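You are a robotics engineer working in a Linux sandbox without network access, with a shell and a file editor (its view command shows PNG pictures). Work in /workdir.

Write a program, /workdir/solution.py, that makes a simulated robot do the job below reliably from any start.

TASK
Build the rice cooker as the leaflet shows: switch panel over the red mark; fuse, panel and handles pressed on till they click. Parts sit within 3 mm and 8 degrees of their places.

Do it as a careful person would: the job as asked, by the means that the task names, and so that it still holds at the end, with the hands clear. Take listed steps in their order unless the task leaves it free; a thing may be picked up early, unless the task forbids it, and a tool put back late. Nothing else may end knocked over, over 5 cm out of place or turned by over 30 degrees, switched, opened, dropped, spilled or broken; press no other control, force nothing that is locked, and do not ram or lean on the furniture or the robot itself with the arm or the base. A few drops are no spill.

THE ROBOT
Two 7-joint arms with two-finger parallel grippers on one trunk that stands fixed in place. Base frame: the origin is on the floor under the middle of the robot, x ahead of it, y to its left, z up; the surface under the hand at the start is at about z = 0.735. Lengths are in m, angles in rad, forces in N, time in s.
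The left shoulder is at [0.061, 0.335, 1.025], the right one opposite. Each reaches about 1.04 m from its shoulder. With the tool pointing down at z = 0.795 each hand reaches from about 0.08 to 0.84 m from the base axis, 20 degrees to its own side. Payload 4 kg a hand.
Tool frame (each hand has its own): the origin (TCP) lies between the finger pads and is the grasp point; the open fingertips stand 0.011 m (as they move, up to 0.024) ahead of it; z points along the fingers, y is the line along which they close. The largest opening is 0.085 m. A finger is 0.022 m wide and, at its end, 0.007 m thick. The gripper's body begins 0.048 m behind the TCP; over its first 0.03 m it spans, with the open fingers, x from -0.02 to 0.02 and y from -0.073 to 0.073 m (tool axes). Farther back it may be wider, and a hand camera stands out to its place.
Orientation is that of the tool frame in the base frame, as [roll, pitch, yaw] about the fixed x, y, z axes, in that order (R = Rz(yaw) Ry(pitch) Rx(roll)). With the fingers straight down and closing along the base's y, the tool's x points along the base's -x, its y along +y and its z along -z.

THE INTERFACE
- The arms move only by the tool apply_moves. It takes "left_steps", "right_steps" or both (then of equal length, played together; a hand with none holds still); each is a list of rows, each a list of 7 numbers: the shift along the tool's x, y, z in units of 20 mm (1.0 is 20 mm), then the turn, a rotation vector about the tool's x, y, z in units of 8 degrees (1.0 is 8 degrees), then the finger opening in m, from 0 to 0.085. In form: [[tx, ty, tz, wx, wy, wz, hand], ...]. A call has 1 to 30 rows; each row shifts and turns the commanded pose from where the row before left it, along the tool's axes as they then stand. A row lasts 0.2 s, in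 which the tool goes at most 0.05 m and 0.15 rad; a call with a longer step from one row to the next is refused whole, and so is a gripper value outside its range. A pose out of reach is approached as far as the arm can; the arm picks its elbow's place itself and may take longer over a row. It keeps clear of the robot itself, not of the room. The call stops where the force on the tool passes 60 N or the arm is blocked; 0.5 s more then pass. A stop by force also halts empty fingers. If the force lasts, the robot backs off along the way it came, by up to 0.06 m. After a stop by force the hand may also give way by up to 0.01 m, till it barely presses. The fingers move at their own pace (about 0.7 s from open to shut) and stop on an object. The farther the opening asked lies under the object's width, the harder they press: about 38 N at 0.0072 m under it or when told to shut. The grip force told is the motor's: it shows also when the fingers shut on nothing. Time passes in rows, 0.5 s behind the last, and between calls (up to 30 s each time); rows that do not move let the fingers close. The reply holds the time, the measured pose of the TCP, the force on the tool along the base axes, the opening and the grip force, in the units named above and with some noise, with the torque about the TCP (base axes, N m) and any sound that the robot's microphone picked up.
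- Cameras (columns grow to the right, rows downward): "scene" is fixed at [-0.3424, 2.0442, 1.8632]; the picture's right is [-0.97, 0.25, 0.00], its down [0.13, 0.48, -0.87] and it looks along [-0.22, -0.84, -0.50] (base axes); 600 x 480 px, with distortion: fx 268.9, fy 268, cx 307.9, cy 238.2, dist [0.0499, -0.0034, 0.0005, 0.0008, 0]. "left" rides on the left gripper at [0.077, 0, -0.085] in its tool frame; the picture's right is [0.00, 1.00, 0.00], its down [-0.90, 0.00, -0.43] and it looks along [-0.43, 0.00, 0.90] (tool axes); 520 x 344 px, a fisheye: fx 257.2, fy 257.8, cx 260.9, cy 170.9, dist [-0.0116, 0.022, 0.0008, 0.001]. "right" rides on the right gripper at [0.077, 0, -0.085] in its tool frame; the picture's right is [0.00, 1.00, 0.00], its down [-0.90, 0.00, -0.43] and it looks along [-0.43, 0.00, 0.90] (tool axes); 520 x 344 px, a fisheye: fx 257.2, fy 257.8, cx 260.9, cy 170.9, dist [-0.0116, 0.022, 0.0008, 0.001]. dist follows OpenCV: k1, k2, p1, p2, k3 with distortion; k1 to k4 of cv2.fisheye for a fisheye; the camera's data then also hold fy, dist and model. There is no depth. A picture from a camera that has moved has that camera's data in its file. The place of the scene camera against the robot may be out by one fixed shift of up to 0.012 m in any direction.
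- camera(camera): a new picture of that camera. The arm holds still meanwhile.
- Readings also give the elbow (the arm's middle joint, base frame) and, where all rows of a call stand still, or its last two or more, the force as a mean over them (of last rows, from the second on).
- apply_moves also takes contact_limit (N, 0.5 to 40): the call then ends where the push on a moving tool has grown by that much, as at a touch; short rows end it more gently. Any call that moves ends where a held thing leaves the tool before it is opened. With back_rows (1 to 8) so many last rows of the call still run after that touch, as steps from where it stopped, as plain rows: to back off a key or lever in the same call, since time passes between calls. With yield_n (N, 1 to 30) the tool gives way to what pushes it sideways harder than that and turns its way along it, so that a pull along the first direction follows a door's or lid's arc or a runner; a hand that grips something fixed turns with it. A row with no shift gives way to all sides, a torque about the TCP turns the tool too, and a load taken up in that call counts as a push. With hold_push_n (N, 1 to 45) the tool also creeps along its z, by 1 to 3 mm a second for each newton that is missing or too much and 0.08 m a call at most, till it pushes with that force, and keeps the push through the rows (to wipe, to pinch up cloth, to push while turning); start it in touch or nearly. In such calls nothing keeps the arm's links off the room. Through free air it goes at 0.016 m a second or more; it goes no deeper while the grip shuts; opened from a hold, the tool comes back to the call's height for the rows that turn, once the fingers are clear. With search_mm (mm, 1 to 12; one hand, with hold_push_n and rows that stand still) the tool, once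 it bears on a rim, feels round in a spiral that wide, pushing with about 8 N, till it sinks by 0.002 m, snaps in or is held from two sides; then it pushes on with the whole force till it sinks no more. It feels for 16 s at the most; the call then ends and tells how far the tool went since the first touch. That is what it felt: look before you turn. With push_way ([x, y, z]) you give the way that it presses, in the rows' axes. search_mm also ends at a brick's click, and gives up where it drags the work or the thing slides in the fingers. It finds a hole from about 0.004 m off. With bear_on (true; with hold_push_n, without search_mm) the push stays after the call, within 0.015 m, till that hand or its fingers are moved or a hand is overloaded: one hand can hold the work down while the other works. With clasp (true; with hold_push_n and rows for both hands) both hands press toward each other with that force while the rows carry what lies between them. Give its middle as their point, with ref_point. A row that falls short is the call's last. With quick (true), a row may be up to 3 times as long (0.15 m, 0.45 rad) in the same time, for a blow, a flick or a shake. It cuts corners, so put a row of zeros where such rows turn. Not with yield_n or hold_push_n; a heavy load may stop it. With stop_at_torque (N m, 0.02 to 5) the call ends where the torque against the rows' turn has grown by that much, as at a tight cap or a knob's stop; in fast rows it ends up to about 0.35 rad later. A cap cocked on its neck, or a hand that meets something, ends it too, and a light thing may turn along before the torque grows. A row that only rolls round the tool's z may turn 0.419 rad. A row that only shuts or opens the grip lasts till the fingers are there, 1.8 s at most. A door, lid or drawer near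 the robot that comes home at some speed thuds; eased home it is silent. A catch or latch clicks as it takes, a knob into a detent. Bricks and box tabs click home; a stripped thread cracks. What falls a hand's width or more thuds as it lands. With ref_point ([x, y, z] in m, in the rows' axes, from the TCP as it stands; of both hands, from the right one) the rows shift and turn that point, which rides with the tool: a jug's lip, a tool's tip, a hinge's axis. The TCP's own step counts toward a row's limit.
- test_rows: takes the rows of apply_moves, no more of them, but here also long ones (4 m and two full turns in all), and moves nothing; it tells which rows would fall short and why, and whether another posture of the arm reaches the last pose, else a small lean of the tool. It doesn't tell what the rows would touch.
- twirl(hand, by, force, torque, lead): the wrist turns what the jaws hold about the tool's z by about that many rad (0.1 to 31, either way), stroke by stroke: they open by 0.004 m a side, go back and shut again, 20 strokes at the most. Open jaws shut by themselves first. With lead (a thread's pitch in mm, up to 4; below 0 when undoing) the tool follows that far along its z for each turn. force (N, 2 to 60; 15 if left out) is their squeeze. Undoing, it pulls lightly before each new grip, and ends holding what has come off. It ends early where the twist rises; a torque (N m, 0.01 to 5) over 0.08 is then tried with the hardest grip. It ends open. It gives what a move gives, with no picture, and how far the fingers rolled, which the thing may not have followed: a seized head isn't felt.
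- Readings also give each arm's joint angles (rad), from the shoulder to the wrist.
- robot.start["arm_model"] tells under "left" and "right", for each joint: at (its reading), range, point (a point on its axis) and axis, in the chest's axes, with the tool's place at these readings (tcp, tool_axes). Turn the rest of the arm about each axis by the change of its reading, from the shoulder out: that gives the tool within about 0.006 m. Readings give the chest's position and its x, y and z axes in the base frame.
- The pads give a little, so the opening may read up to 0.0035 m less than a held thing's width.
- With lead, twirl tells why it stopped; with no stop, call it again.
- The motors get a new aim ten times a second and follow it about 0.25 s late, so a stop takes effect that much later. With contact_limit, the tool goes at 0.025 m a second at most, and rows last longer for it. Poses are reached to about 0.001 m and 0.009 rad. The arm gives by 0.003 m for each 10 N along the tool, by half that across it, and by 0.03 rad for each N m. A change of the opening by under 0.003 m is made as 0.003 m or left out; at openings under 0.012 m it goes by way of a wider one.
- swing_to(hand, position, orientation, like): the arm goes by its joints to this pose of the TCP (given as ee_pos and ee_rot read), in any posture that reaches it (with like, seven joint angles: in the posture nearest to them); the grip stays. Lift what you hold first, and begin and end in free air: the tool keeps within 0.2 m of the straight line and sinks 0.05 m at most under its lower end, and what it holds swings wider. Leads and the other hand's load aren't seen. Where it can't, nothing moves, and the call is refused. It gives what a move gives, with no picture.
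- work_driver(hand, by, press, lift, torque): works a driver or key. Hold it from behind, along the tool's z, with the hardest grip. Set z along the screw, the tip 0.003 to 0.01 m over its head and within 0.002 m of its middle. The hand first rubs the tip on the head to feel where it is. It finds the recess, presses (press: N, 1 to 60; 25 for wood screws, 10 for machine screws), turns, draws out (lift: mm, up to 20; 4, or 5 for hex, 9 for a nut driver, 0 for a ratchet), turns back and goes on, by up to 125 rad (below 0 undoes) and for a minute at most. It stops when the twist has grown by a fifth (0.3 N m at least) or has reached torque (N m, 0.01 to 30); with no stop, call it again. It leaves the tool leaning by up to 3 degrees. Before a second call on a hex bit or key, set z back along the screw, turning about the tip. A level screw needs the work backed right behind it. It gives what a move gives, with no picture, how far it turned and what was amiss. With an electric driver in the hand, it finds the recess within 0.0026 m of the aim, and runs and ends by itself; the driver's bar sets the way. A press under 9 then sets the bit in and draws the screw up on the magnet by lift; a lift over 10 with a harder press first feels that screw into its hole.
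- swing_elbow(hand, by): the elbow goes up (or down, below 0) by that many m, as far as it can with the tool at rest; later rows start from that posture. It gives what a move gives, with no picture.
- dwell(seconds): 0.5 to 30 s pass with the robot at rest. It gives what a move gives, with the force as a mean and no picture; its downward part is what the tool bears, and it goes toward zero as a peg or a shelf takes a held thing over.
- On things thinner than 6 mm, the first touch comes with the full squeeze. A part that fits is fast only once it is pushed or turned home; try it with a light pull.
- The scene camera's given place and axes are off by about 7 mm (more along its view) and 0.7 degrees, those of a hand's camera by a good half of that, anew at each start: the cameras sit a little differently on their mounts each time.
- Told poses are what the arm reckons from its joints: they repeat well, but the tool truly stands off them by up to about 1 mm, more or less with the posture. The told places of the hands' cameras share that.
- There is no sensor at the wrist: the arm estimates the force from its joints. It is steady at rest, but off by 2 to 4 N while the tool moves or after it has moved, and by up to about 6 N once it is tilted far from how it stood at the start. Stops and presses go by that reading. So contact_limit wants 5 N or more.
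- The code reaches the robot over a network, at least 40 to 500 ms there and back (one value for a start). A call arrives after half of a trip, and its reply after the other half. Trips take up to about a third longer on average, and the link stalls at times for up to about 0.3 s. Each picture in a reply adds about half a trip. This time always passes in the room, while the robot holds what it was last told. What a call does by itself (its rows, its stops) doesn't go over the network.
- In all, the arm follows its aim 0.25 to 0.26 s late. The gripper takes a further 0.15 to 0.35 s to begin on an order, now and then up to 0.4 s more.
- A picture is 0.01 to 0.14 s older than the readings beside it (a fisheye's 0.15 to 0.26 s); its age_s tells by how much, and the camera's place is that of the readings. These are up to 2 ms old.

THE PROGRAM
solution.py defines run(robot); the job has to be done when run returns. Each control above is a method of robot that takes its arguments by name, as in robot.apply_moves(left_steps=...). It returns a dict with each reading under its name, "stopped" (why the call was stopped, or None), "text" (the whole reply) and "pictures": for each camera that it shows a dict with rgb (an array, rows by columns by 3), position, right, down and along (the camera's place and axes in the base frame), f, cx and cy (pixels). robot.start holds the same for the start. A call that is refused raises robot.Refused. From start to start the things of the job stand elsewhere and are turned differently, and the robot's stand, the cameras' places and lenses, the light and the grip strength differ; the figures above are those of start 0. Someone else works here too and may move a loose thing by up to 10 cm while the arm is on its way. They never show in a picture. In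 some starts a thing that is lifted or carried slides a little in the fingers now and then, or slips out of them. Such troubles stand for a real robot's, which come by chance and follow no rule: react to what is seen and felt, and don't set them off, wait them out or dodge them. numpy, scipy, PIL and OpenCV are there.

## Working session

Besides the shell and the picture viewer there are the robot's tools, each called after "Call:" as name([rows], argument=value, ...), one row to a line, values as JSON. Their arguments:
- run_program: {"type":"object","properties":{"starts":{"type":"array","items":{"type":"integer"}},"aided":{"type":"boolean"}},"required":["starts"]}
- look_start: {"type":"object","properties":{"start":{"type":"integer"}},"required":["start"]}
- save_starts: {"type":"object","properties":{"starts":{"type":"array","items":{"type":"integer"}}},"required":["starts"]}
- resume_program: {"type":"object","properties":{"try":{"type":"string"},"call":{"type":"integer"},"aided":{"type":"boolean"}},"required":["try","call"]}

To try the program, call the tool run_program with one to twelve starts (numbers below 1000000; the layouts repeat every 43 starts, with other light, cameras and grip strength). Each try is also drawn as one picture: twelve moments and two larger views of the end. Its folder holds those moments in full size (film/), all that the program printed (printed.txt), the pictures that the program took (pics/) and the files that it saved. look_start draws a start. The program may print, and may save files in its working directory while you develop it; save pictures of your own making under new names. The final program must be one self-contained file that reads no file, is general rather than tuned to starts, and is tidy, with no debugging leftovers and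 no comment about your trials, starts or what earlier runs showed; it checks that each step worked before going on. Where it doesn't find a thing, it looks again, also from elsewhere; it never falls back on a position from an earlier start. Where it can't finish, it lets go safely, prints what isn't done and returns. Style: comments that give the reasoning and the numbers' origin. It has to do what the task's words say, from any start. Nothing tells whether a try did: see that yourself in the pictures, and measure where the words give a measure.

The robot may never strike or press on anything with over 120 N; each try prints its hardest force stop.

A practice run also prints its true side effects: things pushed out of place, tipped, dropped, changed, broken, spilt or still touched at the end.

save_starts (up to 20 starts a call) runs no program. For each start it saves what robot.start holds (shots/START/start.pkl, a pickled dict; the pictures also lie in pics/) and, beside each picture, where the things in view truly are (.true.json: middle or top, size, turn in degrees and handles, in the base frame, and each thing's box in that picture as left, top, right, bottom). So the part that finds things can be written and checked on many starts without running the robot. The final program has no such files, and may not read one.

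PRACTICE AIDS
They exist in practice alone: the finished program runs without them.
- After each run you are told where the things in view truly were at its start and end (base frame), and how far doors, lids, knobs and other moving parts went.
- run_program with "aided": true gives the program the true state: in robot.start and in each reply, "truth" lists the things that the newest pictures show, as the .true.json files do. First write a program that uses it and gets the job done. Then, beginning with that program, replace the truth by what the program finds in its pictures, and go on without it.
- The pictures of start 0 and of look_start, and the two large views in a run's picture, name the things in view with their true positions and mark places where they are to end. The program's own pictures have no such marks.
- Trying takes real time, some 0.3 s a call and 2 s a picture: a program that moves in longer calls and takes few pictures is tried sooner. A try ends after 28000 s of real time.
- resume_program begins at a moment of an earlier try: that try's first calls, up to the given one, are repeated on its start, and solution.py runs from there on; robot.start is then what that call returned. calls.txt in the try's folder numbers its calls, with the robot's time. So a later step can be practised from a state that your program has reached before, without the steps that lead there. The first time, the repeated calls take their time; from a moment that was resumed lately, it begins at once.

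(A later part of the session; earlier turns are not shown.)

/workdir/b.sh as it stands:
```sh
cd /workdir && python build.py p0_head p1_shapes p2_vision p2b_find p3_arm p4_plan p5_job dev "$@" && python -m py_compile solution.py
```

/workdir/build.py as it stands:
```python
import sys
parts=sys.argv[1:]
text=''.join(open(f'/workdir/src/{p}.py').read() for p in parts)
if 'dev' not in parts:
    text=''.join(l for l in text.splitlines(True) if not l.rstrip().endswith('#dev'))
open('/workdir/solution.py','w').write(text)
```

```bash
cd /workdir && cat src/p2b_find.py src/p3_arm.py | grep -v "#dev"
```

```text
# ---------------------------------------------------------------- finding things

class Area:
    """A grid of level places, for pictures redrawn as if from straight above."""

    def __init__(self, low, high, cell):
        self.cell = cell
        self.places = np.stack(np.meshgrid(*map(np.arange, low, high, (cell, cell))), -1)

    def pixels(self, shot, z):
        """Where the shot shows each place at that height (worked out coarsely, then spread)."""
        shape = self.places.shape[1::-1]
        coarse = cv2.resize(self.places, (shape[0] // 3, shape[1] // 3))
        return cv2.resize(shot.project(np.dstack([coarse, np.full(coarse.shape[:2], z)])), shape)


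MAT_COLOUR = np.array([98, 122, 140])         # every camera's colours are scaled to show it so


def find_mat(shots):
    """The pose of the blue mat, or None; the cameras' colour casts are set by it."""
    area = Area((0.1, -0.9), (1.1, 0.7), 5 * MM)
    votes, colours = np.zeros(area.places.shape[:2], np.float32), {shot.eye: [] for shot in shots}
    for shot in shots:
        pixels = area.pixels(shot, BENCH_Z)
        rgb = sample(cv2.GaussianBlur(shot.rgb, (0, 0), 1), pixels)
        red, green, blue = np.moveaxis(np.log(rgb + 4.0), -1, 0)
        seen = (sample(shot.open_view([]), pixels) > 0.5) & (rgb[..., 1] > 70)
        if not seen.any():
            return None
        # Whatever the cast, the mat is the bluest large thing; wood is 0.6 less blue in the log.
        blueness = blue - red - np.percentile((blue - red)[seen], 95)
        mat = seen & (blueness > -0.13)
        votes += mat.astype(float) - (seen & (blueness < -0.5))
        colours[shot.eye].append(rgb[mat])
    for eye, seen in colours.items():
        eye.gain = MAT_COLOUR / np.median(np.vstack(seen), axis=0)
    best, pose = 0.25, None                   # a quarter of the mat must have been seen
    offsets = np.stack(np.meshgrid(*[np.arange(-80, 81) * area.cell] * 2), -1)
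    for heading in np.arange(-20, 21) * DEG:
        inside = np.all(np.abs(offsets @ turn(heading * Z)[:2, :2]) < MAT_HALF, axis=-1)
        score = cv2.filter2D(votes, -1, np.float32(inside / inside.sum()), borderType=cv2.BORDER_CONSTANT)
        if score.max() > best:
            place = area.places[np.unravel_index(score.argmax(), score.shape)]
            best, pose = score.max(), frame((*place, BENCH_Z), turn(heading * Z))
    return pose


def is_colour(name, rgb):
    """The bounds are wide around what the parts show; glare washes the red out to pink."""
    red, green, blue = rgb + 4
    grey = 0.75 < red / green < 1.35 and 0.8 < green / blue < 1.3
    return {"dark": grey and green < 125, "pale": grey and green > 85, "gold": green > 1.1 * blue,
            "red": red > 1.25 * green < 1.5 * blue, "orange": red > 1.1 * green > 1.3 * blue}[name]


def has_colour(thing, shots, others):
    """Whether a third of the pictures show the thing's colour; the rest may look into glare."""
    points, votes = carry(thing.pose, thing.kind.core), []
    for shot in shots:
        shown = shot.shows(points, others)
        if shown.mean() > 0.3:
            votes.append(is_colour(thing.kind.colour, np.median(shot.colour_at(points[shown]), axis=0)))
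    return 3 * sum(votes) >= max(len(votes), 1)


def only_look_alike(thing, shots, others):
    """The plate's empty bore has the outline of a sensor in its seat, and so has a sensor that
    is upside down; but neither has the red dot, which fills 0.35 of the area looked at."""
    points = carry(thing.pose, DOT_AREA)
    return thing.kind is SENSOR and not any(
        np.mean([is_colour("red", rgb) for rgb in shot.colour_at(points)]) > 0.15
        for shot in shots if shot.shows(points, others).all())


def borne_out(thing, fit, shots, others):
    """A fair fit needs the right colour as well. A good one does not: glare can bleach a part."""
    return fit.share > CERTAIN or fit.share > CONVINCING and has_colour(thing, shots, others)


def edge_field(kind, area, shots, masks, z):
    """The edges that lie at this height, as vectors of twice their direction, so that light
    and dark sides count alike. Edges at other heights do not line up between the pictures."""
    total, weight = 0, 0.7
    for shot, mask in zip(shots, masks):
        pixels = area.pixels(shot, z)
        tones = sample(shot.tones(kind), pixels)
        dx, dy = (cv2.Sobel(tones, -1, 1 - i, i, scale=1 / 8) for i in range(2))
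        doubled = dx * dx - dy * dy, 2 * dx * dy
        field = np.dstack([cv2.transform(part, np.ones((1, 3))) for part in doubled])
        field /= (cv2.magnitude(*cv2.split(field)) + FAINT ** 2)[..., None]
        # A picture counts less from 0.3 m on, where its pixels grow larger than the grid's.
        square = ((area.places - shot.place[:2]) ** 2).sum(-1) + (shot.place[2] - z) ** 2
        seen = np.float32(sample(mask, pixels) * np.minimum(1, 0.3 ** 2 / square))[..., None]
        total, weight = total + field * seen, weight + seen
    return cv2.GaussianBlur(total / weight, (0, 0), 0.8)


def likely_places(kind, rest, area, floor, shots, masks):
    """Scores and poses in the area at which the part's upper outline matches the edges best."""
    model, above = Thing(kind, resting(kind, 0, 0, 0, rest, floor)), np.array([0, 0, 100.0])
    upright = rest[2, 2] > 0.9
    edges = np.vstack([kind.edges] + [tube.flanks(100 * rest[2]) for tube in kind.flanked if not upright])
    points, tangents = carry(model.pose, edges[:, :3]), edges[:, 3:6] @ rest.T
    upper = model.hit(above, unit(points - above)) > np.linalg.norm(points - above, axis=1) - MM
    levels = np.round(points[:, 2] / MM).astype(int)
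    level = max(set(levels[upper]), key=lambda value: (levels[upper] == value).sum() + value / 5)
    chosen = upper & (np.abs(levels - level) < 2)
    field = edge_field(kind, area, shots, masks, level * MM)
    # The large parts have round outlines; their heading is looked for afterwards.
    circular = kind in LARGE or (kind.round and upright)
    headings = [0] if circular else np.arange(0, (2 if kind is LEVER else 1) * np.pi, 3 * MM / kind.reach)
    half, scores = int(kind.reach / area.cell) + 2, []
    for heading in headings:
        axes = turn(heading * Z)
        column, row = np.round(points[chosen] @ axes[:2].T / area.cell).astype(int).T + half
        doubled = 2 * np.arctan2(*(tangents[chosen] @ axes[1::-1].T).T) + np.pi
        stencil = np.zeros((2 * half + 1, 2 * half + 1, 2), np.float32)
        np.add.at(stencil, (row, column), np.c_[np.cos(doubled), np.sin(doubled)] / len(row))
        scores.append(sum(cv2.filter2D(field[..., i], -1, stencil[..., i], borderType=cv2.BORDER_CONSTANT)
                          for i in range(2)))
    score, best = np.max(scores, axis=0), np.argmax(scores, axis=0)
    peaks = np.argwhere((score == cv2.dilate(score, np.ones((11, 11)))) & (score > 0.12))
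    return [(score[peak], resting(kind, *area.places[peak], headings[best[peak]], rest, floor))
            for peak in map(tuple, peaks)]


def collide(thing, other):
    """Whether two parts would take up the same room. Large ones do not stand in one another."""
    if thing.kind in LARGE and other.kind in LARGE:
        return np.linalg.norm((thing.middle - other.middle)[:2]) < 0.1
    return other.kind in COUNTS and any(b.distance(carry(a.pose, a.kind.core)).min() < -MM
                                        for a, b in ((thing, other), (other, thing)))


def candidates(kind, count, corners, floor, shots, others):
    """The likeliest things of this kind that the pictures show on a level floor between two
    corners, clear of the others: so many for each way that it can rest."""
    area = Area(*corners, (2.5 if kind in LARGE else 1.5) * MM)
    masks = [shot.open_view(others if floor == BENCH_Z else []) for shot in shots]
    for rest in kind.rests:
        places = likely_places(kind, rest, area, floor, shots, masks)
        things = (Thing(kind, pose) for _, pose in sorted(places, key=lambda place: -place[0])[:60])
        yield from itertools.islice((thing for thing in things if has_colour(thing, shots, others)
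                                     and not any(collide(thing, other) for other in others)), count)


def nearest(shots, thing, count):
    """The pictures that show the thing best."""
    points = carry(thing.pose, thing.kind.core)
    return sorted(shots, key=lambda shot: -shot.shows(points, []).mean()
                  / np.linalg.norm(shot.place - thing.middle) ** 2)[:count]


def find_heading(thing, shots, others):
    if not thing.kind.round:
        sweep(thing, nearest(shots, thing, 4), others,
              {5: np.arange(0, 2 * np.pi / thing.kind.folds, 3 * DEG)}, thing.pose[:3, :3])


def fit_found(thing, shots, others, dropped):
    """Fit a candidate, and return the share of its edges that show. A dropped one may have come
    to lean on something; the smallest parts are too stubby for that."""
    shots = nearest(shots, thing, 5)
    if thing.kind in LARGE:
        find_heading(thing, shots, others)
    level, level_pose = settle(thing, shots, others, 5 * MM, 12 * DEG), thing.pose
    if dropped and thing.kind.reach > 20 * MM:
        reaches = [reach for reach in (16, 12, 8, 6, 4, 3, 2) if reach < thing.kind.reach / (3 * MM)]
        refine([thing], shots, others, [thing.kind.reach / 4] * 3 + [20 * DEG] * 3, reaches=reaches)
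        if thing.kind in LARGE:
            find_heading(thing, shots, others)
        aslant = refine([thing], shots, others, [3 * MM] * 3 + [5 * DEG] * 3)
        # So free a fit finds some edges anywhere, so it has to be far better, and above the bench.
        if (aslant.share > max(level.share, CERTAIN) + 0.1 and aslant.count > PLENTY
                and carry(thing.pose, thing.kind.skin)[:, 2].min() > BENCH_Z - 3 * MM):
            return aslant.share
    thing.pose = level_pose
    return level.share * min(level.count / (2.5 * PLENTY), 1)     # one picture alone may deceive


ON_BENCH = np.array([4 * MM, 4 * MM, 0, 0, 0, 5 * DEG])       # the doubt of a candidate's pose


def find_pads(eye, shots):
    """The open fingers are all that stays in place from one picture to the next. Where they
    show tells roughly how the camera is shifted. Returns the picture of them alone."""
    own = [shot for shot in shots if shot.eye is eye]
    blend = np.mean([shot.rgb for shot in own], axis=0)
    shot = Shot({**own[0].picture, "rgb": blend}, eye, np.eye(4), None)
    pads, axes = Thing(PADS, shot.tool), MOUNT[:3, :3]
    across, along = np.arange(-12, 12.1, 0.75) * MM, np.arange(-16, 17, 2) * MM
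    sweep(pads, [shot], [], {0: across, 1: across, 2: along}, axes)
    eye.error = eye.error + np.r_[(shot.tool - pads.pose)[:3, 3] @ axes, 0, 0, 0]
    return shot


def calibrate(things, shots, others, pads):
    """Fit the large parts and the cameras' mounts together. The pictures face different ways,
    so a mount's error cannot hide in the parts' places; the pads tell its shift from its turn."""
    for reaches in ((5, 4, 3), (3, 2, 1.5, 1.5)):
        for thing in things:
            find_heading(thing, shots, [other for other in things + others if other is not thing])
        refine(things, shots, others, ON_BENCH, reaches=reaches, pads=pads)


def mark_pixels(mark, pose, shot, others):
    """How many pixels the mark takes up in the picture; 0 if it is hidden or nearly edge-on."""
    points = carry(pose, np.vstack([mark.light, mark.dark]))
    toward = shot.place - points.mean(0)
    facing = unit(toward) @ pose[:3, :3] @ mark.normal
    if facing < 0.4 or not shot.shows(points, others).all():
        return 0
    return facing * mark.size * shot.focal[0] / np.linalg.norm(toward)


def mark_contrast(mark, pose, shot):
    def level(points, percentile):
        return np.array([np.percentile(shot.colour_at(carry(pose, points + shift * Y))[:, mark.channel],
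                                       percentile) + 4 for shift in mark.shifts])

    return np.log(level(mark.light, 50 + mark.spread) / level(mark.dark, 50 - mark.spread)).max()


def read_faces(thing, sightings, others):
    """A block's outline is the same after a half turn about any axis. Of these poses the thing
    takes the one that its marks bear out best. Returns its lead over the next different one.
    Each sighting is a picture and the middle of the block as that picture shows it."""
    kind, ranked = thing.kind, []
    for axis in (0 * X, X, Y, Z):
        turned = thing.pose @ nudged(np.eye(4), np.r_[0, 0, 0, np.pi * axis], np.eye(3), kind.middle)
        score = 0
        for mark, (shot, middle) in itertools.product(kind.marks, sightings):
            pose = frame(middle - thing.middle) @ turned
            pixels = mark_pixels(mark, pose, shot, others)
            if pixels > 2:
                contrast = mark_contrast(mark, pose, shot)
                # A mark counts in full from 4 pixels on: for the pose if it shows, else against it.
                score += min(pixels - 2, 2) * np.clip(2 * contrast / mark.contrast - 2, -1, 1)
        ranked.append((score, turned))
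    ranked.sort(key=lambda entry: -entry[0])
    best, thing.pose = ranked[0]
    return best - next(score for score, pose in ranked
                       if min(apart(pose, thing.pose @ alike)[1] for alike in kind.alike) > 1)


# ---------------------------------------------------------------- arms

OPEN = 85 * MM
STRETCH = 0.725         # shoulder to wrist: 10 mm short of a straight arm
FOLDED = 0.315          # the same with the elbow 0.2 rad short of its limit
PACE, TURNING = 45 * MM, 0.14                 # a row may take 50 mm and 0.15 rad
TOUCH = 6               # N: the least contact that the arm tells from its own motion
SPRINGINESS = 0.7 * MM  # for each newton: read off as a push is taken back step by step
SAG = 0.85 * MM         # the cameras' heights show the tool this much under its reading
FINGERS_DOWN = np.diag([-1.0, 1, -1])


def tool_axes(heading, lean=(0, 0, 0)):
    """Fingers down with the camera facing along the heading, then leant by a level turn."""
    return turn(lean) @ turn(heading * Z) @ FINGERS_DOWN


def heading_and_lean(pose):
    hinge = np.cross(-Z, pose[:3, 2])
    lean = unit(hinge) * np.arctan2(np.linalg.norm(hinge), -pose[2, 2])
    level = turn(-lean) @ pose[:3, :3] @ FINGERS_DOWN
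    return np.arctan2(level[1, 0], level[0, 0]), lean


def glide(start, end, laps=0, pace=PACE):
    """Poses, one a row, on the straight line; laps adds whole turns to the shortest turn."""
    (heading, lean), (last_heading, last_lean) = heading_and_lean(start), heading_and_lean(end)
    swing = (last_heading - heading + np.pi) % (2 * np.pi) - np.pi + 2 * np.pi * laps
    shift, tip = end[:3, 3] - start[:3, 3], last_lean - lean
    count = 1 + int(max(np.linalg.norm(shift) / pace, (abs(swing) + np.linalg.norm(tip)) / TURNING))
    return [frame(start[:3, 3] + share * shift, tool_axes(heading + share * swing, lean + share * tip))
            for share in np.arange(1, count + 1) / count]


class Chain:
    """The joints of one arm, from the robot's own model of it."""

    def __init__(self, model, chest):
        self.zero, self.limits = np.array(model["at"]), np.array(model["range"])
        self.axes = unit(np.array(model["axis"]) @ chest[:3, :3].T)
        self.points = carry(chest, np.array(model["point"]))
        self.tool = chest @ frame(
            model["tcp"], Rotation.from_matrix(np.transpose(model["tool_axes"])).as_matrix())
        self.shoulder = self.points[1]
        self.upper_arm, self.forearm = np.linalg.norm(self.points[[3, 5]] - self.points[[1, 3]], axis=1)
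        # A straight wrist loses a way of turning, so it keeps to the side that it is bent to.
        self.limits[5, int(self.zero[5] < 0)] = 0

    def forward(self, angles):
        """The tool's pose, and a point and the direction of each joint's axis."""
        rotation, shift, points, axes = np.eye(3), np.zeros(3), [], []
        for axis, point, change in zip(self.axes, self.points, angles - self.zero):
            points.append(rotation @ point + shift)
            axes.append(rotation @ axis)
            rotation = rotation @ turn(axis * change)
            shift = points[-1] - rotation @ point
        return frame(shift, rotation) @ self.tool, np.array(points), np.array(axes)

    def follow(self, angles, poses, spare):
        """The joint angles and elbow places on the way through these poses, or None where a
        joint gets nearer to its limit than spare. Like the robot, it moves the joints least."""
        least = np.minimum(self.limits[:, 0] + spare, angles - 0.01)
        most = np.maximum(self.limits[:, 1] - spare, angles + 0.01)
        elbows = []
        for pose in poses:
            for _ in range(2):
                tool, points, axes = self.forward(angles)
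                miss = np.r_[pose[:3, 3] - tool[:3, 3],
                             cv2.Rodrigues(pose[:3, :3] @ tool[:3, :3].T)[0][:, 0]]
                rates = np.c_[np.cross(axes, tool[:3, 3] - points), axes]
                angles = angles + rates @ np.linalg.solve(rates.T @ rates + 1e-4 * np.eye(6), miss)
            if np.any(angles < least) or np.any(angles > most):
                return None
            elbows.append(points[3])
        return angles, np.array(elbows)

    def wrist(self, poses):
        """The way from the shoulder to the wrist."""
        return poses[..., :3, 3] - WRIST * poses[..., :3, 2] - self.shoulder

    def leeway(self, poses):
        """How far the arm, elbow up, is from too straight or too folded at each of these poses.
        The wrist's bend has to lie between 0.3 and 1.85 rad; a radian of it counts as 0.15 m."""
        along, length = unit(self.wrist(poses)), np.linalg.norm(self.wrist(poses), axis=-1)
        droop = np.arccos(np.clip((self.forearm ** 2 + length ** 2 - self.upper_arm ** 2)
                                  / (2 * self.forearm * length), -1, 1))[..., None]
        forearm = np.cos(droop) * along - np.sin(droop) * unit(Z - along * along[..., 2:])
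        bend = np.arccos(np.clip((forearm * poses[..., :3, 2]).sum(-1), -1, 1))
        margins = STRETCH - length, length - FOLDED, 0.15 * (bend - 0.3), 0.15 * (1.85 - bend)
        return np.min(margins, axis=0)

    def drawn_in(self, pose):
        """The pose, shifted level toward the shoulder as far as is needed to reach it."""
        out = self.wrist(pose)
        excess = np.linalg.norm(out[:2]) - np.sqrt(max(STRETCH ** 2 - out[2] ** 2, 0))
        return frame(-max(excess, 0) * unit(out * (1, 1, 0))) @ pose


class Hand:
    """One arm with its gripper and camera."""

    def __init__(self, robot, side):
        self.robot, self.side, self.eye = robot, side, Eye()
        start = robot.start
        self.chain = Chain(start["arm_model"][side],
                           frame(start["chest position"], np.transpose(start["chest axes"])))
        # What it carries, that thing's pose in the tool, its width there, and where it was taken.
        self.load = self.hold = self.width = self.origin = None
        self.clicked = False
        self.read(start)
        self.aim, self.asked = self.pose, OPEN
        self.look(start)

    def read(self, reply):
        def own(name):
            return np.array(reply[f"{self.side}_{name}"])

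        self.pose = frame(own("ee_pos"), Rotation.from_euler("xyz", own("ee_rot")).as_matrix())
        self.angles, self.opening = own("joint angles"), float(own("opening"))
        self.stopped = reply["stopped"]
        self.clicked |= any(sound in reply.get("heard", "") for sound in ("snap", "click"))
        if self.load:
            self.load.pose = self.pose @ self.hold

    def _send(self, poses, **options):
        """One call that goes through the poses, one a row."""
        rows = []
        for before, after in zip([self.aim] + poses, poses):
            step = inverse(before) @ after
            rows.append([*(step[:3, 3] / (20 * MM)).tolist(),
                         *(turn_vector(step[:3, :3]) / (8 * DEG)).tolist(), float(self.asked)])
        self.read(self.robot.apply_moves(**{f"{self.side}_steps": rows}, **options))
        self.aim = self.pose if self.stopped else poses[-1]
        if self.load and not self.holds():                # a grip that has given way may take again
            self.opening = float(self.robot.dwell(seconds=2)[f"{self.side}_opening"])
        if self.load and not self.holds():
            raise Trouble(f"the {self.load.kind.name} has slipped out of the fingers")

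    def holds(self):
        """Whether the fingers stand as far apart as their load is wide, less what the pads give."""
        return abs(self.opening - self.width) < 3 * MM

    def play(self, poses, feeling=False):
        """Go through the poses in free air; feeling, it goes slowly and stops at a light touch."""
        for first in range(0, len(poses), 30):
            self._send(poses[first:first + 30], **{"contact_limit": 2 * TOUCH} if feeling else {})
            if self.stopped:
                raise Trouble(f"the {self.side} hand was {self.stopped}")
            # Rows count from the commanded pose, which the arm trails by up to 0.5 mm. So the
            # aim is kept by reckoning, and only drawn toward the readings.
            trail = self.pose[:3, 3] - self.aim[:3, 3]
            trust = 1 if feeling or np.linalg.norm(trail) > 1.5 * MM else 0.25
            twist = turn_vector(self.pose[:3, :3] @ self.aim[:3, :3].T)
            self.aim = nudged(self.aim, trust * np.r_[trail, twist], np.eye(3), self.aim[:3, 3])

    def ease_to(self, pose, pace=8 * MM):
        """A slow straight move with two rows of rest, that ends within 0.3 mm."""
        self.play(glide(self.aim, pose, pace=pace) + [pose, pose])

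    def sink_to(self, height, pace):
        """Go straight down to this height, or to the first touch; it ends without pressing.
        Feeling moves come out up to 5 % long or short, so each stretch starts from the reading."""
        line = self.aim
        while True:
            poses = glide(self.aim, raised(line, height - line[2, 3]), pace=pace)
            self._send(poses[:30], contact_limit=TOUCH)
            self.aim = raised(line, self.pose[2, 3] - line[2, 3])
            if self.stopped:
                return
            if len(poses) <= 30:
                break
        if self.pose[2, 3] > height + MM:
            self._send([raised(self.aim, self.pose[2, 3] - height - 0.5 * MM)])
            self.aim = raised(line, self.pose[2, 3] - line[2, 3])

    def push(self, force, goal):
        """Press straight down with this force and, once it bears, shift the aim level to the goal.
        The push lasts after the call: the aim then lies under the tool by the arm's give."""
        aside = (goal - self.aim)[:3, 3] * (1, 1, 0)
        poses = [frame(share * aside) @ self.aim for share in np.clip(np.arange(-1, 9) / 4, 0, 1)]
        self._send(poses, hold_push_n=force, push_way=(-self.aim[2, :3]).tolist())
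        if not self.stopped:
            self.aim = raised(self.aim, self.pose[2, 3] - force * SPRINGINESS - self.aim[2, 3])

    def grip(self, opening):
        self.asked = np.clip(opening, 0, OPEN)
        self._send([self.aim] * 2)

    def lift_elbow(self, allowed=60 * MM):
        """The elbow creeps sideways from move to move; at its highest it is clear of the wall."""
        elbow, wrist = self.chain.forward(self.angles)[1][[3, 5]] - self.chain.shoulder
        if abs(elbow @ unit(np.cross(wrist, Z))) > allowed:
            self.read(self.robot.swing_elbow(hand=self.side, by=0.2))
            self.aim = self.pose

    def look(self, reply=None):
        picture = (reply or self.robot.camera(camera=self.side))["pictures"][self.side]
        self.shot = Shot(picture, self.eye, raised(self.pose, -SAG), self.opening)
        return self.shot

    def imagine(self, tool):
        """The camera as it would stand at another pose, to tell what would be in sight there."""
        return Shot(self.shot.picture, self.eye, tool, OPEN)
```

```bash
cd /workdir && sh b.sh && ls runs | sed 's/.*start//' | sort -n | uniq | tr '\n' ' '
```

```text
0 1 2 3 4 5 6 7 8 9 10 11 12 13 14 15 17 18 20 21 22 23 24 25 26 27 28 29 30 31 32 33 34 35 44 45 46 47 48 49 50 51 53 58 59 60 61 62 86 87 88 89 90 91 92 95 96 97 99 101 102 129 130 131 133 134 135 136 137 138 139 140 141 142 143 144 145 146 147 148 172 173 174 175 176 177 178 179 180 181 182 183 184 185 186 187 188 189 190 191 215 216 
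```

Call:
run_program(starts=[258,259,260,261,262,263,264,265,266,267], aided=true)

```text
start 258: the program ran to its end; ended at 1132 s after 639 calls; force stops 0; side effects: none; picture: runs/037_start258/film.png
truly, at the start (base frame, m): rice cooker base middle [0.624, -0.098, 0.748], turned -98.0 degrees; ceramic post middle [0.381, 0.036, 0.746], turned 8.0 degrees; ceramic post middle [0.437, 0.021, 0.746], turned 138.0 degrees; ceramic post middle [0.518, -0.237, 0.746], turned 51.0 degrees; switch arm middle [0.391, -0.163, 0.739], turned -162.0 degrees; sensor spring middle [0.652, -0.223, 0.741], turned 68.0 degrees; heating plate middle [0.386, 0.161, 0.745], turned -135.0 degrees; pot sensor middle [0.754, -0.19, 0.743], turned -153.0 degrees; rice cooker shell middle [0.608, 0.116, 0.785], turned -89.0 degrees; inner pot middle [0.715, -0.36, 0.78], turned -90.0 degrees; rice cooker lid middle [0.464, -0.358, 0.756], turned -97.0 degrees; thermal fuse middle [0.753, -0.068, 0.741], turned 67.0 degrees; switch panel middle [0.482, -0.07, 0.743], turned -115.0 degrees; side handle middle [0.373, -0.073, 0.744], turned -145.0 degrees; side handle middle [0.596, -0.262, 0.744], turned -42.0 degrees; steel thumb nut middle [0.535, 0.313, 0.741], turned -90.0 degrees
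truly, at the end (base frame, m): rice cooker base middle [0.625, -0.098, 0.748], turned -98.0 degrees; heating plate middle [0.626, -0.097, 0.764], turned -98.0 degrees; pot sensor middle [0.627, -0.097, 0.771], turned -144.0 degrees; rice cooker shell middle [0.616, -0.096, 0.801], turned -98.0 degrees; inner pot middle [0.625, -0.098, 0.818], turned -83.0 degrees; rice cooker lid middle [0.626, -0.098, 0.877], turned -89.0 degrees; switch panel middle [0.535, -0.085, 0.787], turned -98.0 degrees; side handle middle [0.639, -0.004, 0.83], turned -97.0 degrees; side handle middle [0.612, -0.191, 0.83], turned -98.0 degrees; motor end bell middle [0.525, 0.393, 0.754], turned 0.0 degrees; motor stator middle [0.525, 0.478, 0.753], turned 0.0 degrees; front fan guard middle [0.7, 0.371, 0.754], turned 0.0 degrees; motor rotor middle [0.755, 0.508, 0.8], turned -90.0 degrees; guard cap middle [0.755, 0.581, 0.742], turned -90.0 degrees
end 639 1132 left 0

start 259: the program ran to its end; ended at 1500 s after 797 calls; force stops 0; side effects: none; picture: runs/037_start259/film.png
truly, at the start (base frame, m): rice cooker base middle [0.595, -0.164, 0.748], turned 1.0 degrees; ceramic post middle [0.392, -0.033, 0.746], turned 78.0 degrees; ceramic post middle [0.69, -0.047, 0.746], turned 53.0 degrees; ceramic post middle [0.366, -0.095, 0.746], turned 35.0 degrees; switch arm middle [0.547, 0.071, 0.739], turned -54.0 degrees; sensor spring middle [0.592, -0.04, 0.741], turned 89.0 degrees; heating plate middle [0.407, 0.203, 0.745], turned -178.0 degrees; pot sensor middle [0.446, -0.092, 0.743], turned 178.0 degrees; rice cooker shell middle [0.701, 0.13, 0.785], turned -90.0 degrees; inner pot middle [0.707, -0.378, 0.78], turned -94.0 degrees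; rice cooker lid middle [0.524, -0.355, 0.756], turned -94.0 degrees; switch panel middle [0.738, -0.236, 0.743], turned -87.0 degrees; side handle middle [0.464, -0.222, 0.744], turned 87.0 degrees; side handle middle [0.506, 0.007, 0.744], turned 104.0 degrees; steel thumb nut middle [0.48, 0.313, 0.741], turned -90.0 degrees; steel thumb nut middle [0.535, 0.313, 0.741], turned -90.0 degrees
truly, at the end (base frame, m): rice cooker base middle [0.595, -0.163, 0.748], turned 1.0 degrees; heating plate middle [0.595, -0.163, 0.764], turned -118.0 degrees; pot sensor middle [0.595, -0.163, 0.771], turned -176.0 degrees; rice cooker shell middle [0.595, -0.172, 0.801], turned 2.0 degrees; inner pot middle [0.595, -0.163, 0.818], turned -91.0 degrees; rice cooker lid middle [0.595, -0.163, 0.877], turned -91.0 degrees; switch panel middle [0.599, -0.254, 0.787], turned 2.0 degrees; side handle middle [0.69, -0.159, 0.83], turned 2.0 degrees; side handle middle [0.501, -0.166, 0.83], turned -178.0 degrees; motor end bell middle [0.525, 0.393, 0.754], turned 0.0 degrees; motor stator middle [0.525, 0.478, 0.753], turned 0.0 degrees; steel thumb nut middle [0.48, 0.313, 0.741], turned -90.0 degrees; steel thumb nut middle [0.535, 0.313, 0.741], turned -90.0 degrees; front fan guard middle [0.7, 0.371, 0.754], turned 0.0 degrees; motor rotor middle [0.755, 0.508, 0.8], turned -90.0 degrees; guard cap middle [0.755, 0.581, 0.742], turned -90.0 degrees
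end 797 1500 left 0

start 260: the program ran to its end; ended at 1404 s after 720 calls; force stops 0; side effects: none; picture: runs/037_start260/film.png
truly, at the start (base frame, m): rice cooker base middle [0.635, -0.089, 0.748], turned -86.0 degrees; ceramic post middle [0.405, 0.075, 0.746], turned 158.0 degrees; ceramic post middle [0.775, -0.044, 0.746], turned -128.0 degrees; switch arm middle [0.49, -0.24, 0.739], turned -2.0 degrees; sensor spring middle [0.683, -0.223, 0.741], turned 172.0 degrees; heating plate middle [0.471, 0.179, 0.745], turned -178.0 degrees; pot sensor middle [0.373, -0.185, 0.743], turned -18.0 degrees; rice cooker shell middle [0.675, 0.123, 0.785], turned -88.0 degrees; inner pot middle [0.715, -0.384, 0.78], turned -90.0 degrees; rice cooker lid middle [0.465, -0.403, 0.756], turned 152.0 degrees; thermal fuse middle [0.447, 0.047, 0.741], turned -175.0 degrees; switch panel middle [0.547, -0.223, 0.743], turned -95.0 degrees; side handle middle [0.751, -0.247, 0.744], turned -133.0 degrees; side handle middle [0.44, -0.154, 0.744], turned 139.0 degrees; steel thumb nut middle [0.48, 0.313, 0.741], turned -90.0 degrees; steel thumb nut middle [0.535, 0.313, 0.741], turned -90.0 degrees
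truly, at the end (base frame, m): rice cooker base middle [0.636, -0.089, 0.748], turned -87.0 degrees; heating plate middle [0.637, -0.089, 0.764], turned -86.0 degrees; pot sensor middle [0.637, -0.09, 0.771], turned -15.0 degrees; rice cooker shell middle [0.628, -0.09, 0.801], turned -86.0 degrees; inner pot middle [0.637, -0.089, 0.818], turned -86.0 degrees; rice cooker lid middle [0.637, -0.089, 0.877], turned 156.0 degrees; switch panel middle [0.546, -0.096, 0.787], turned -85.0 degrees; side handle middle [0.644, -0.184, 0.83], turned -87.0 degrees; side handle middle [0.629, 0.005, 0.83], turned 95.0 degrees; motor end bell middle [0.525, 0.393, 0.754], turned 0.0 degrees; motor stator middle [0.525, 0.478, 0.753], turned 0.0 degrees; front fan guard middle [0.7, 0.371, 0.754], turned 0.0 degrees; motor rotor middle [0.755, 0.508, 0.8], turned -90.0 degrees; guard cap middle [0.755, 0.581, 0.742], turned -90.0 degrees
end 720 1404 left 0

start 261: the program ran to its end; ended at 1312 s after 684 calls; force stops 0; side effects: none; picture: runs/037_start261/film.png
truly, at the start (base frame, m): rice cooker base middle [0.605, -0.081, 0.748], turned -96.0 degrees; ceramic post middle [0.447, -0.1, 0.746], turned 25.0 degrees; ceramic post middle [0.332, -0.259, 0.746], turned 54.0 degrees; ceramic post middle [0.48, -0.181, 0.746], turned 170.0 degrees; switch arm middle [0.358, -0.116, 0.739], turned -62.0 degrees; sensor spring middle [0.683, -0.25, 0.741], turned 24.0 degrees; heating plate middle [0.341, 0.12, 0.745], turned 111.0 degrees; pot sensor middle [0.433, -0.219, 0.743], turned 137.0 degrees; rice cooker shell middle [0.685, 0.155, 0.785], turned -82.0 degrees; inner pot middle [0.711, -0.359, 0.78], turned -89.0 degrees; rice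 cooker lid middle [0.528, -0.36, 0.756], turned -90.0 degrees; thermal fuse middle [0.732, -0.108, 0.741], turned -44.0 degrees; switch panel middle [0.658, -0.202, 0.763], turned 2.0 degrees; side handle middle [0.733, -0.179, 0.744], turned -162.0 degrees; side handle middle [0.547, -0.218, 0.744], turned -99.0 degrees; steel thumb nut middle [0.535, 0.313, 0.741], turned -90.0 degrees
truly, at the end (base frame, m): rice cooker base middle [0.606, -0.081, 0.748], turned -96.0 degrees; switch arm middle [0.578, -0.078, 0.747], turned -96.0 degrees; heating plate middle [0.606, -0.08, 0.764], turned 144.0 degrees; pot sensor middle [0.606, -0.08, 0.771], turned 132.0 degrees; rice cooker shell middle [0.596, -0.079, 0.801], turned -97.0 degrees; inner pot middle [0.605, -0.081, 0.818], turned -96.0 degrees; rice cooker lid middle [0.605, -0.081, 0.877], turned -97.0 degrees; switch panel middle [0.514, -0.07, 0.787], turned -95.0 degrees; side handle middle [0.616, 0.013, 0.83], turned 84.0 degrees; side handle middle [0.594, -0.174, 0.83], turned -98.0 degrees; motor end bell middle [0.525, 0.393, 0.754], turned 0.0 degrees; motor stator middle [0.525, 0.478, 0.753], turned 0.0 degrees; steel thumb nut middle [0.48, 0.313, 0.741], turned -90.0 degrees; steel thumb nut middle [0.535, 0.313, 0.741], turned -90.0 degrees; front fan guard middle [0.7, 0.371, 0.754], turned 0.0 degrees; motor rotor middle [0.755, 0.508, 0.8], turned -90.0 degrees
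end 684 1312 left 0

start 262: the program ran to its end; ended at 1443 s after 731 calls; force stops 0; side effects: none; picture: runs/037_start262/film.png
truly, at the start (base frame, m): rice cooker base middle [0.659, -0.142, 0.748], turned -96.0 degrees; ceramic post middle [0.605, -0.006, 0.746], turned 8.0 degrees; ceramic post middle [0.523, -0.007, 0.746], turned -91.0 degrees; ceramic post middle [0.455, -0.049, 0.746], turned -43.0 degrees; switch arm middle [0.44, -0.19, 0.739], turned -30.0 degrees; sensor spring middle [0.792, -0.131, 0.741], turned 58.0 degrees; heating plate middle [0.508, 0.124, 0.745], turned -146.0 degrees; pot sensor middle [0.81, -0.295, 0.743], turned 108.0 degrees; rice cooker shell middle [0.751, 0.08, 0.785], turned -90.0 degrees; inner pot middle [0.738, -0.428, 0.78], turned -95.0 degrees; rice cooker lid middle [0.463, -0.388, 0.756], turned -140.0 degrees; switch panel middle [0.517, -0.215, 0.743], turned 54.0 degrees; side handle middle [0.527, -0.118, 0.744], turned -25.0 degrees; side handle middle [0.732, -0.288, 0.744], turned 139.0 degrees; steel thumb nut middle [0.53, 0.263, 0.741], turned -90.0 degrees; steel thumb nut middle [0.585, 0.263, 0.741], turned -90.0 degrees
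truly, at the end (base frame, m): rice cooker base middle [0.659, -0.142, 0.748], turned -96.0 degrees; switch arm middle [0.632, -0.139, 0.747], turned -96.0 degrees; heating plate middle [0.659, -0.142, 0.764], turned -96.0 degrees; pot sensor middle [0.658, -0.142, 0.775], turned 105.0 degrees; rice cooker shell middle [0.751, 0.08, 0.785], turned -90.0 degrees; inner pot middle [0.738, -0.428, 0.78], turned -95.0 degrees; rice cooker lid middle [0.463, -0.388, 0.756], turned -140.0 degrees; thermal fuse middle [0.678, -0.182, 0.751], turned -96.0 degrees; switch panel middle [0.517, -0.215, 0.743], turned 54.0 degrees; side handle middle [0.527, -0.118, 0.744], turned -25.0 degrees; side handle middle [0.732, -0.288, 0.744], turned 139.0 degrees; motor end bell middle [0.575, 0.343, 0.754], turned 0.0 degrees; motor stator middle [0.575, 0.428, 0.753], turned 0.0 degrees; steel thumb nut middle [0.53, 0.263, 0.741], turned -90.0 degrees; front fan guard middle [0.75, 0.321, 0.754], turned 0.0 degrees; motor rotor middle [0.805, 0.458, 0.8], turned -90.0 degrees
end 731 1443 left 7

start 263: the program ran to its end; ended at 1354 s after 744 calls; force stops 0; side effects: none; picture: runs/037_start263/film.png
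truly, at the start (base frame, m): rice cooker base middle [0.605, -0.099, 0.748], turned -90.0 degrees; ceramic post middle [0.44, -0.114, 0.746], turned 84.0 degrees; ceramic post middle [0.575, -0.228, 0.746], turned 152.0 degrees; ceramic post middle [0.45, 0.055, 0.746], turned 47.0 degrees; switch arm middle [0.364, -0.139, 0.739], turned 24.0 degrees; sensor spring middle [0.724, -0.015, 0.741], turned -44.0 degrees; heating plate middle [0.445, 0.185, 0.745], turned -67.0 degrees; pot sensor middle [0.745, -0.147, 0.743], turned -49.0 degrees; rice cooker shell middle [0.693, 0.14, 0.785], turned -92.0 degrees; inner pot middle [0.708, -0.368, 0.78], turned -91.0 degrees; rice cooker lid middle [0.354, -0.35, 0.756], turned 92.0 degrees; thermal fuse middle [0.536, 0.035, 0.741], turned 4.0 degrees; switch panel middle [0.72, -0.236, 0.743], turned 137.0 degrees; side handle middle [0.435, -0.018, 0.744], turned 13.0 degrees; side handle middle [0.508, -0.222, 0.744], turned -63.0 degrees; steel thumb nut middle [0.535, 0.313, 0.741], turned -90.0 degrees
truly, at the end (base frame, m): rice cooker base middle [0.605, -0.098, 0.748], turned -90.0 degrees; heating plate middle [0.606, -0.098, 0.764], turned -91.0 degrees; rice cooker shell middle [0.596, -0.098, 0.801], turned -91.0 degrees; inner pot middle [0.605, -0.098, 0.818], turned -93.0 degrees; rice cooker lid middle [0.606, -0.098, 0.877], turned 91.0 degrees; switch panel middle [0.514, -0.096, 0.787], turned -91.0 degrees; motor end bell middle [0.525, 0.393, 0.754], turned 0.0 degrees; motor stator middle [0.525, 0.478, 0.753], turned 0.0 degrees; steel thumb nut middle [0.48, 0.313, 0.741], turned -90.0 degrees; steel thumb nut middle [0.535, 0.313, 0.741], turned -90.0 degrees; front fan guard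 middle [0.7, 0.371, 0.754], turned 0.0 degrees; motor rotor middle [0.755, 0.508, 0.8], turned -90.0 degrees; guard cap middle [0.755, 0.581, 0.742], turned -90.0 degrees
end 744 1354 left 0

start 264: the program ran to its end; ended at 514 s after 283 calls; force stops 0; side effects: none; picture: runs/037_start264/film.png
truly, at the start (base frame, m): rice cooker base middle [0.614, -0.105, 0.748], turned -90.0 degrees; ceramic post middle [0.508, -0.083, 0.746], turned 165.0 degrees; ceramic post middle [0.388, -0.126, 0.746], turned -87.0 degrees; ceramic post middle [0.734, -0.249, 0.746], turned 50.0 degrees; switch arm middle [0.477, -0.192, 0.739], turned -114.0 degrees; sensor spring middle [0.408, -0.022, 0.741], turned -162.0 degrees; heating plate middle [0.474, 0.191, 0.745], turned 12.0 degrees; rice cooker shell middle [0.679, 0.161, 0.785], turned -86.0 degrees; inner pot middle [0.687, -0.376, 0.78], turned -97.0 degrees; rice cooker lid middle [0.427, -0.351, 0.756], turned 137.0 degrees; thermal fuse middle [0.615, 0.018, 0.741], turned 176.0 degrees; switch panel middle [0.681, -0.244, 0.743], turned 167.0 degrees; side handle middle [0.458, 0.05, 0.744], turned 78.0 degrees; side handle middle [0.603, -0.24, 0.744], turned 120.0 degrees; steel thumb nut middle [0.535, 0.313, 0.741], turned -90.0 degrees; steel thumb nut middle [0.48, 0.313, 0.741], turned -90.0 degrees
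truly, at the end (base frame, m): rice cooker base middle [0.614, -0.105, 0.748], turned -90.0 degrees; ceramic post middle [0.593, -0.068, 0.754], turned -87.0 degrees; switch arm middle [0.477, -0.192, 0.739], turned -114.0 degrees; sensor spring middle [0.408, -0.022, 0.741], turned -162.0 degrees; heating plate middle [0.474, 0.191, 0.745], turned 12.0 degrees; rice cooker shell middle [0.679, 0.161, 0.785], turned -86.0 degrees; inner pot middle [0.687, -0.376, 0.78], turned -97.0 degrees; rice cooker lid middle [0.427, -0.351, 0.756], turned 137.0 degrees; thermal fuse middle [0.362, -0.11, 0.743], turned 120.0 degrees; switch panel middle [0.681, -0.244, 0.743], turned 167.0 degrees; side handle middle [0.458, 0.05, 0.744], turned 78.0 degrees; side handle middle [0.603, -0.24, 0.744], turned 120.0 degrees; motor end bell middle [0.525, 0.393, 0.754], turned 0.0 degrees; motor stator middle [0.525, 0.478, 0.753], turned 0.0 degrees; steel thumb nut middle [0.48, 0.313, 0.741], turned -90.0 degrees; spacer sleeve middle [0.48, 0.543, 0.741], turned -90.0 degrees
end 283 514 left 11

start 265: the program ran to its end; ended at 1214 s after 741 calls; force stops 0; side effects: none; picture: runs/037_start265/film.png
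truly, at the start (base frame, m): rice cooker base middle [0.614, -0.105, 0.748], turned -90.0 degrees; ceramic post middle [0.4, 0.104, 0.746], turned -19.0 degrees; ceramic post middle [0.545, 0.109, 0.746], turned 28.0 degrees; ceramic post middle [0.72, 0.018, 0.746], turned -148.0 degrees; switch arm middle [0.485, -0.126, 0.739], turned -6.0 degrees; sensor spring middle [0.663, -0.218, 0.741], turned 94.0 degrees; heating plate middle [0.503, 0.209, 0.745], turned 171.0 degrees; pot sensor middle [0.518, -0.227, 0.743], turned -114.0 degrees; rice cooker shell middle [0.69, 0.159, 0.785], turned -90.0 degrees; inner pot middle [0.692, -0.365, 0.78], turned -102.0 degrees; rice cooker lid middle [0.343, -0.298, 0.756], turned -139.0 degrees; thermal fuse middle [0.76, -0.129, 0.741], turned -133.0 degrees; switch panel middle [0.768, -0.234, 0.743], turned -92.0 degrees; side handle middle [0.484, 0.048, 0.744], turned 127.0 degrees; side handle middle [0.416, -0.092, 0.744], turned 1.0 degrees; steel thumb nut middle [0.535, 0.313, 0.741], turned -90.0 degrees
truly, at the end (base frame, m): rice cooker base middle [0.615, -0.104, 0.748], turned -89.0 degrees; heating plate middle [0.616, -0.104, 0.764], turned 151.0 degrees; rice cooker shell middle [0.606, -0.104, 0.801], turned -89.0 degrees; inner pot middle [0.615, -0.104, 0.818], turned -99.0 degrees; rice cooker lid middle [0.615, -0.105, 0.877], turned -93.0 degrees; switch panel middle [0.524, -0.106, 0.787], turned -89.0 degrees; side handle middle [0.613, -0.01, 0.83], turned 92.0 degrees; side handle middle [0.617, -0.198, 0.83], turned -89.0 degrees; motor end bell middle [0.525, 0.393, 0.754], turned 0.0 degrees; motor stator middle [0.525, 0.478, 0.753], turned 0.0 degrees; steel thumb nut middle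 [0.48, 0.313, 0.741], turned -90.0 degrees; steel thumb nut middle [0.535, 0.313, 0.741], turned -90.0 degrees; front fan guard middle [0.7, 0.371, 0.754], turned 0.0 degrees; motor rotor middle [0.755, 0.508, 0.8], turned -90.0 degrees; guard cap middle [0.755, 0.581, 0.742], turned -90.0 degrees
end 741 1214 left 0

start 266: the program ran to its end; ended at 1385 s after 741 calls; force stops 0; side effects: none; picture: runs/037_start266/film.png
truly, at the start (base frame, m): rice cooker base middle [0.667, -0.093, 0.748], turned -85.0 degrees; ceramic post middle [0.703, -0.248, 0.746], turned 163.0 degrees; ceramic post middle [0.525, 0.036, 0.746], turned -56.0 degrees; ceramic post middle [0.625, 0.025, 0.746], turned -84.0 degrees; switch arm middle [0.53, -0.102, 0.739], turned 35.0 degrees; sensor spring middle [0.662, -0.226, 0.741], turned 80.0 degrees; heating plate middle [0.411, 0.12, 0.745], turned 42.0 degrees; pot sensor middle [0.793, -0.138, 0.743], turned -96.0 degrees; rice cooker shell middle [0.751, 0.13, 0.785], turned -90.0 degrees; inner pot middle [0.74, -0.359, 0.78], turned -85.0 degrees; rice cooker lid middle [0.464, -0.279, 0.756], turned -102.0 degrees; switch panel middle [0.769, -0.222, 0.743], turned -40.0 degrees; side handle middle [0.59, 0.185, 0.744], turned -179.0 degrees; side handle middle [0.424, -0.14, 0.744], turned -143.0 degrees; steel thumb nut middle [0.53, 0.313, 0.741], turned -90.0 degrees; steel thumb nut middle [0.585, 0.313, 0.741], turned -90.0 degrees
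truly, at the end (base frame, m): rice cooker base middle [0.668, -0.093, 0.748], turned -84.0 degrees; heating plate middle [0.668, -0.093, 0.764], turned 36.0 degrees; rice cooker shell middle [0.659, -0.095, 0.801], turned -83.0 degrees; inner pot middle [0.668, -0.094, 0.818], turned -79.0 degrees; rice cooker lid middle [0.668, -0.094, 0.877], turned -95.0 degrees; switch panel middle [0.577, -0.104, 0.787], turned -83.0 degrees; side handle middle [0.679, -0.187, 0.83], turned -84.0 degrees; motor end bell middle [0.575, 0.393, 0.754], turned 0.0 degrees; motor stator middle [0.575, 0.478, 0.753], turned 0.0 degrees; steel thumb nut middle [0.53, 0.313, 0.741], turned -90.0 degrees; steel thumb nut middle [0.585, 0.313, 0.741], turned -90.0 degrees; front fan guard middle [0.75, 0.371, 0.754], turned 0.0 degrees; motor rotor middle [0.805, 0.508, 0.8], turned -90.0 degrees; guard cap middle [0.805, 0.581, 0.742], turned -90.0 degrees
end 741 1384 left 0

start 267: the program ran to its end; ended at 1402 s after 742 calls; force stops 0; side effects: none; picture: runs/037_start267/film.png
truly, at the start (base frame, m): rice cooker base middle [0.614, -0.105, 0.748], turned -90.0 degrees; ceramic post middle [0.644, -0.235, 0.746], turned -75.0 degrees; ceramic post middle [0.364, 0.024, 0.746], turned 166.0 degrees; ceramic post middle [0.424, -0.09, 0.746], turned 111.0 degrees; switch arm middle [0.439, -0.152, 0.739], turned -116.0 degrees; sensor spring middle [0.714, -0.273, 0.741], turned -92.0 degrees; heating plate middle [0.442, 0.154, 0.745], turned 160.0 degrees; pot sensor middle [0.499, -0.05, 0.743], turned 8.0 degrees; rice cooker shell middle [0.694, 0.15, 0.785], turned -90.0 degrees; inner pot middle [0.674, -0.395, 0.78], turned 176.0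 degrees; rice cooker lid middle [0.362, -0.341, 0.756], turned 0.0 degrees; thermal fuse middle [0.447, -0.015, 0.741], turned 141.0 degrees; switch panel middle [0.739, -0.155, 0.743], turned -68.0 degrees; side handle middle [0.372, -0.062, 0.744], turned 48.0 degrees; side handle middle [0.548, -0.227, 0.744], turned 130.0 degrees; steel thumb nut middle [0.48, 0.313, 0.741], turned -90.0 degrees
truly, at the end (base frame, m): rice cooker base middle [0.615, -0.105, 0.748], turned -90.0 degrees; heating plate middle [0.616, -0.105, 0.764], turned 151.0 degrees; rice cooker shell middle [0.608, -0.105, 0.801], turned -88.0 degrees; inner pot middle [0.618, -0.104, 0.818], turned 178.0 degrees; rice cooker lid middle [0.616, -0.104, 0.877], turned -7.0 degrees; switch panel middle [0.525, -0.108, 0.787], turned -88.0 degrees; side handle middle [0.613, -0.01, 0.83], turned 93.0 degrees; motor end bell middle [0.525, 0.393, 0.754], turned 0.0 degrees; motor stator middle [0.525, 0.478, 0.753], turned 0.0 degrees; steel thumb nut middle [0.535, 0.313, 0.741], turned -90.0 degrees; front fan guard middle [0.7, 0.371, 0.754], turned 0.0 degrees; motor rotor middle [0.755, 0.508, 0.8], turned -90.0 degrees; guard cap middle [0.755, 0.581, 0.742], turned -90.0 degrees
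end 742 1402 left 0
```

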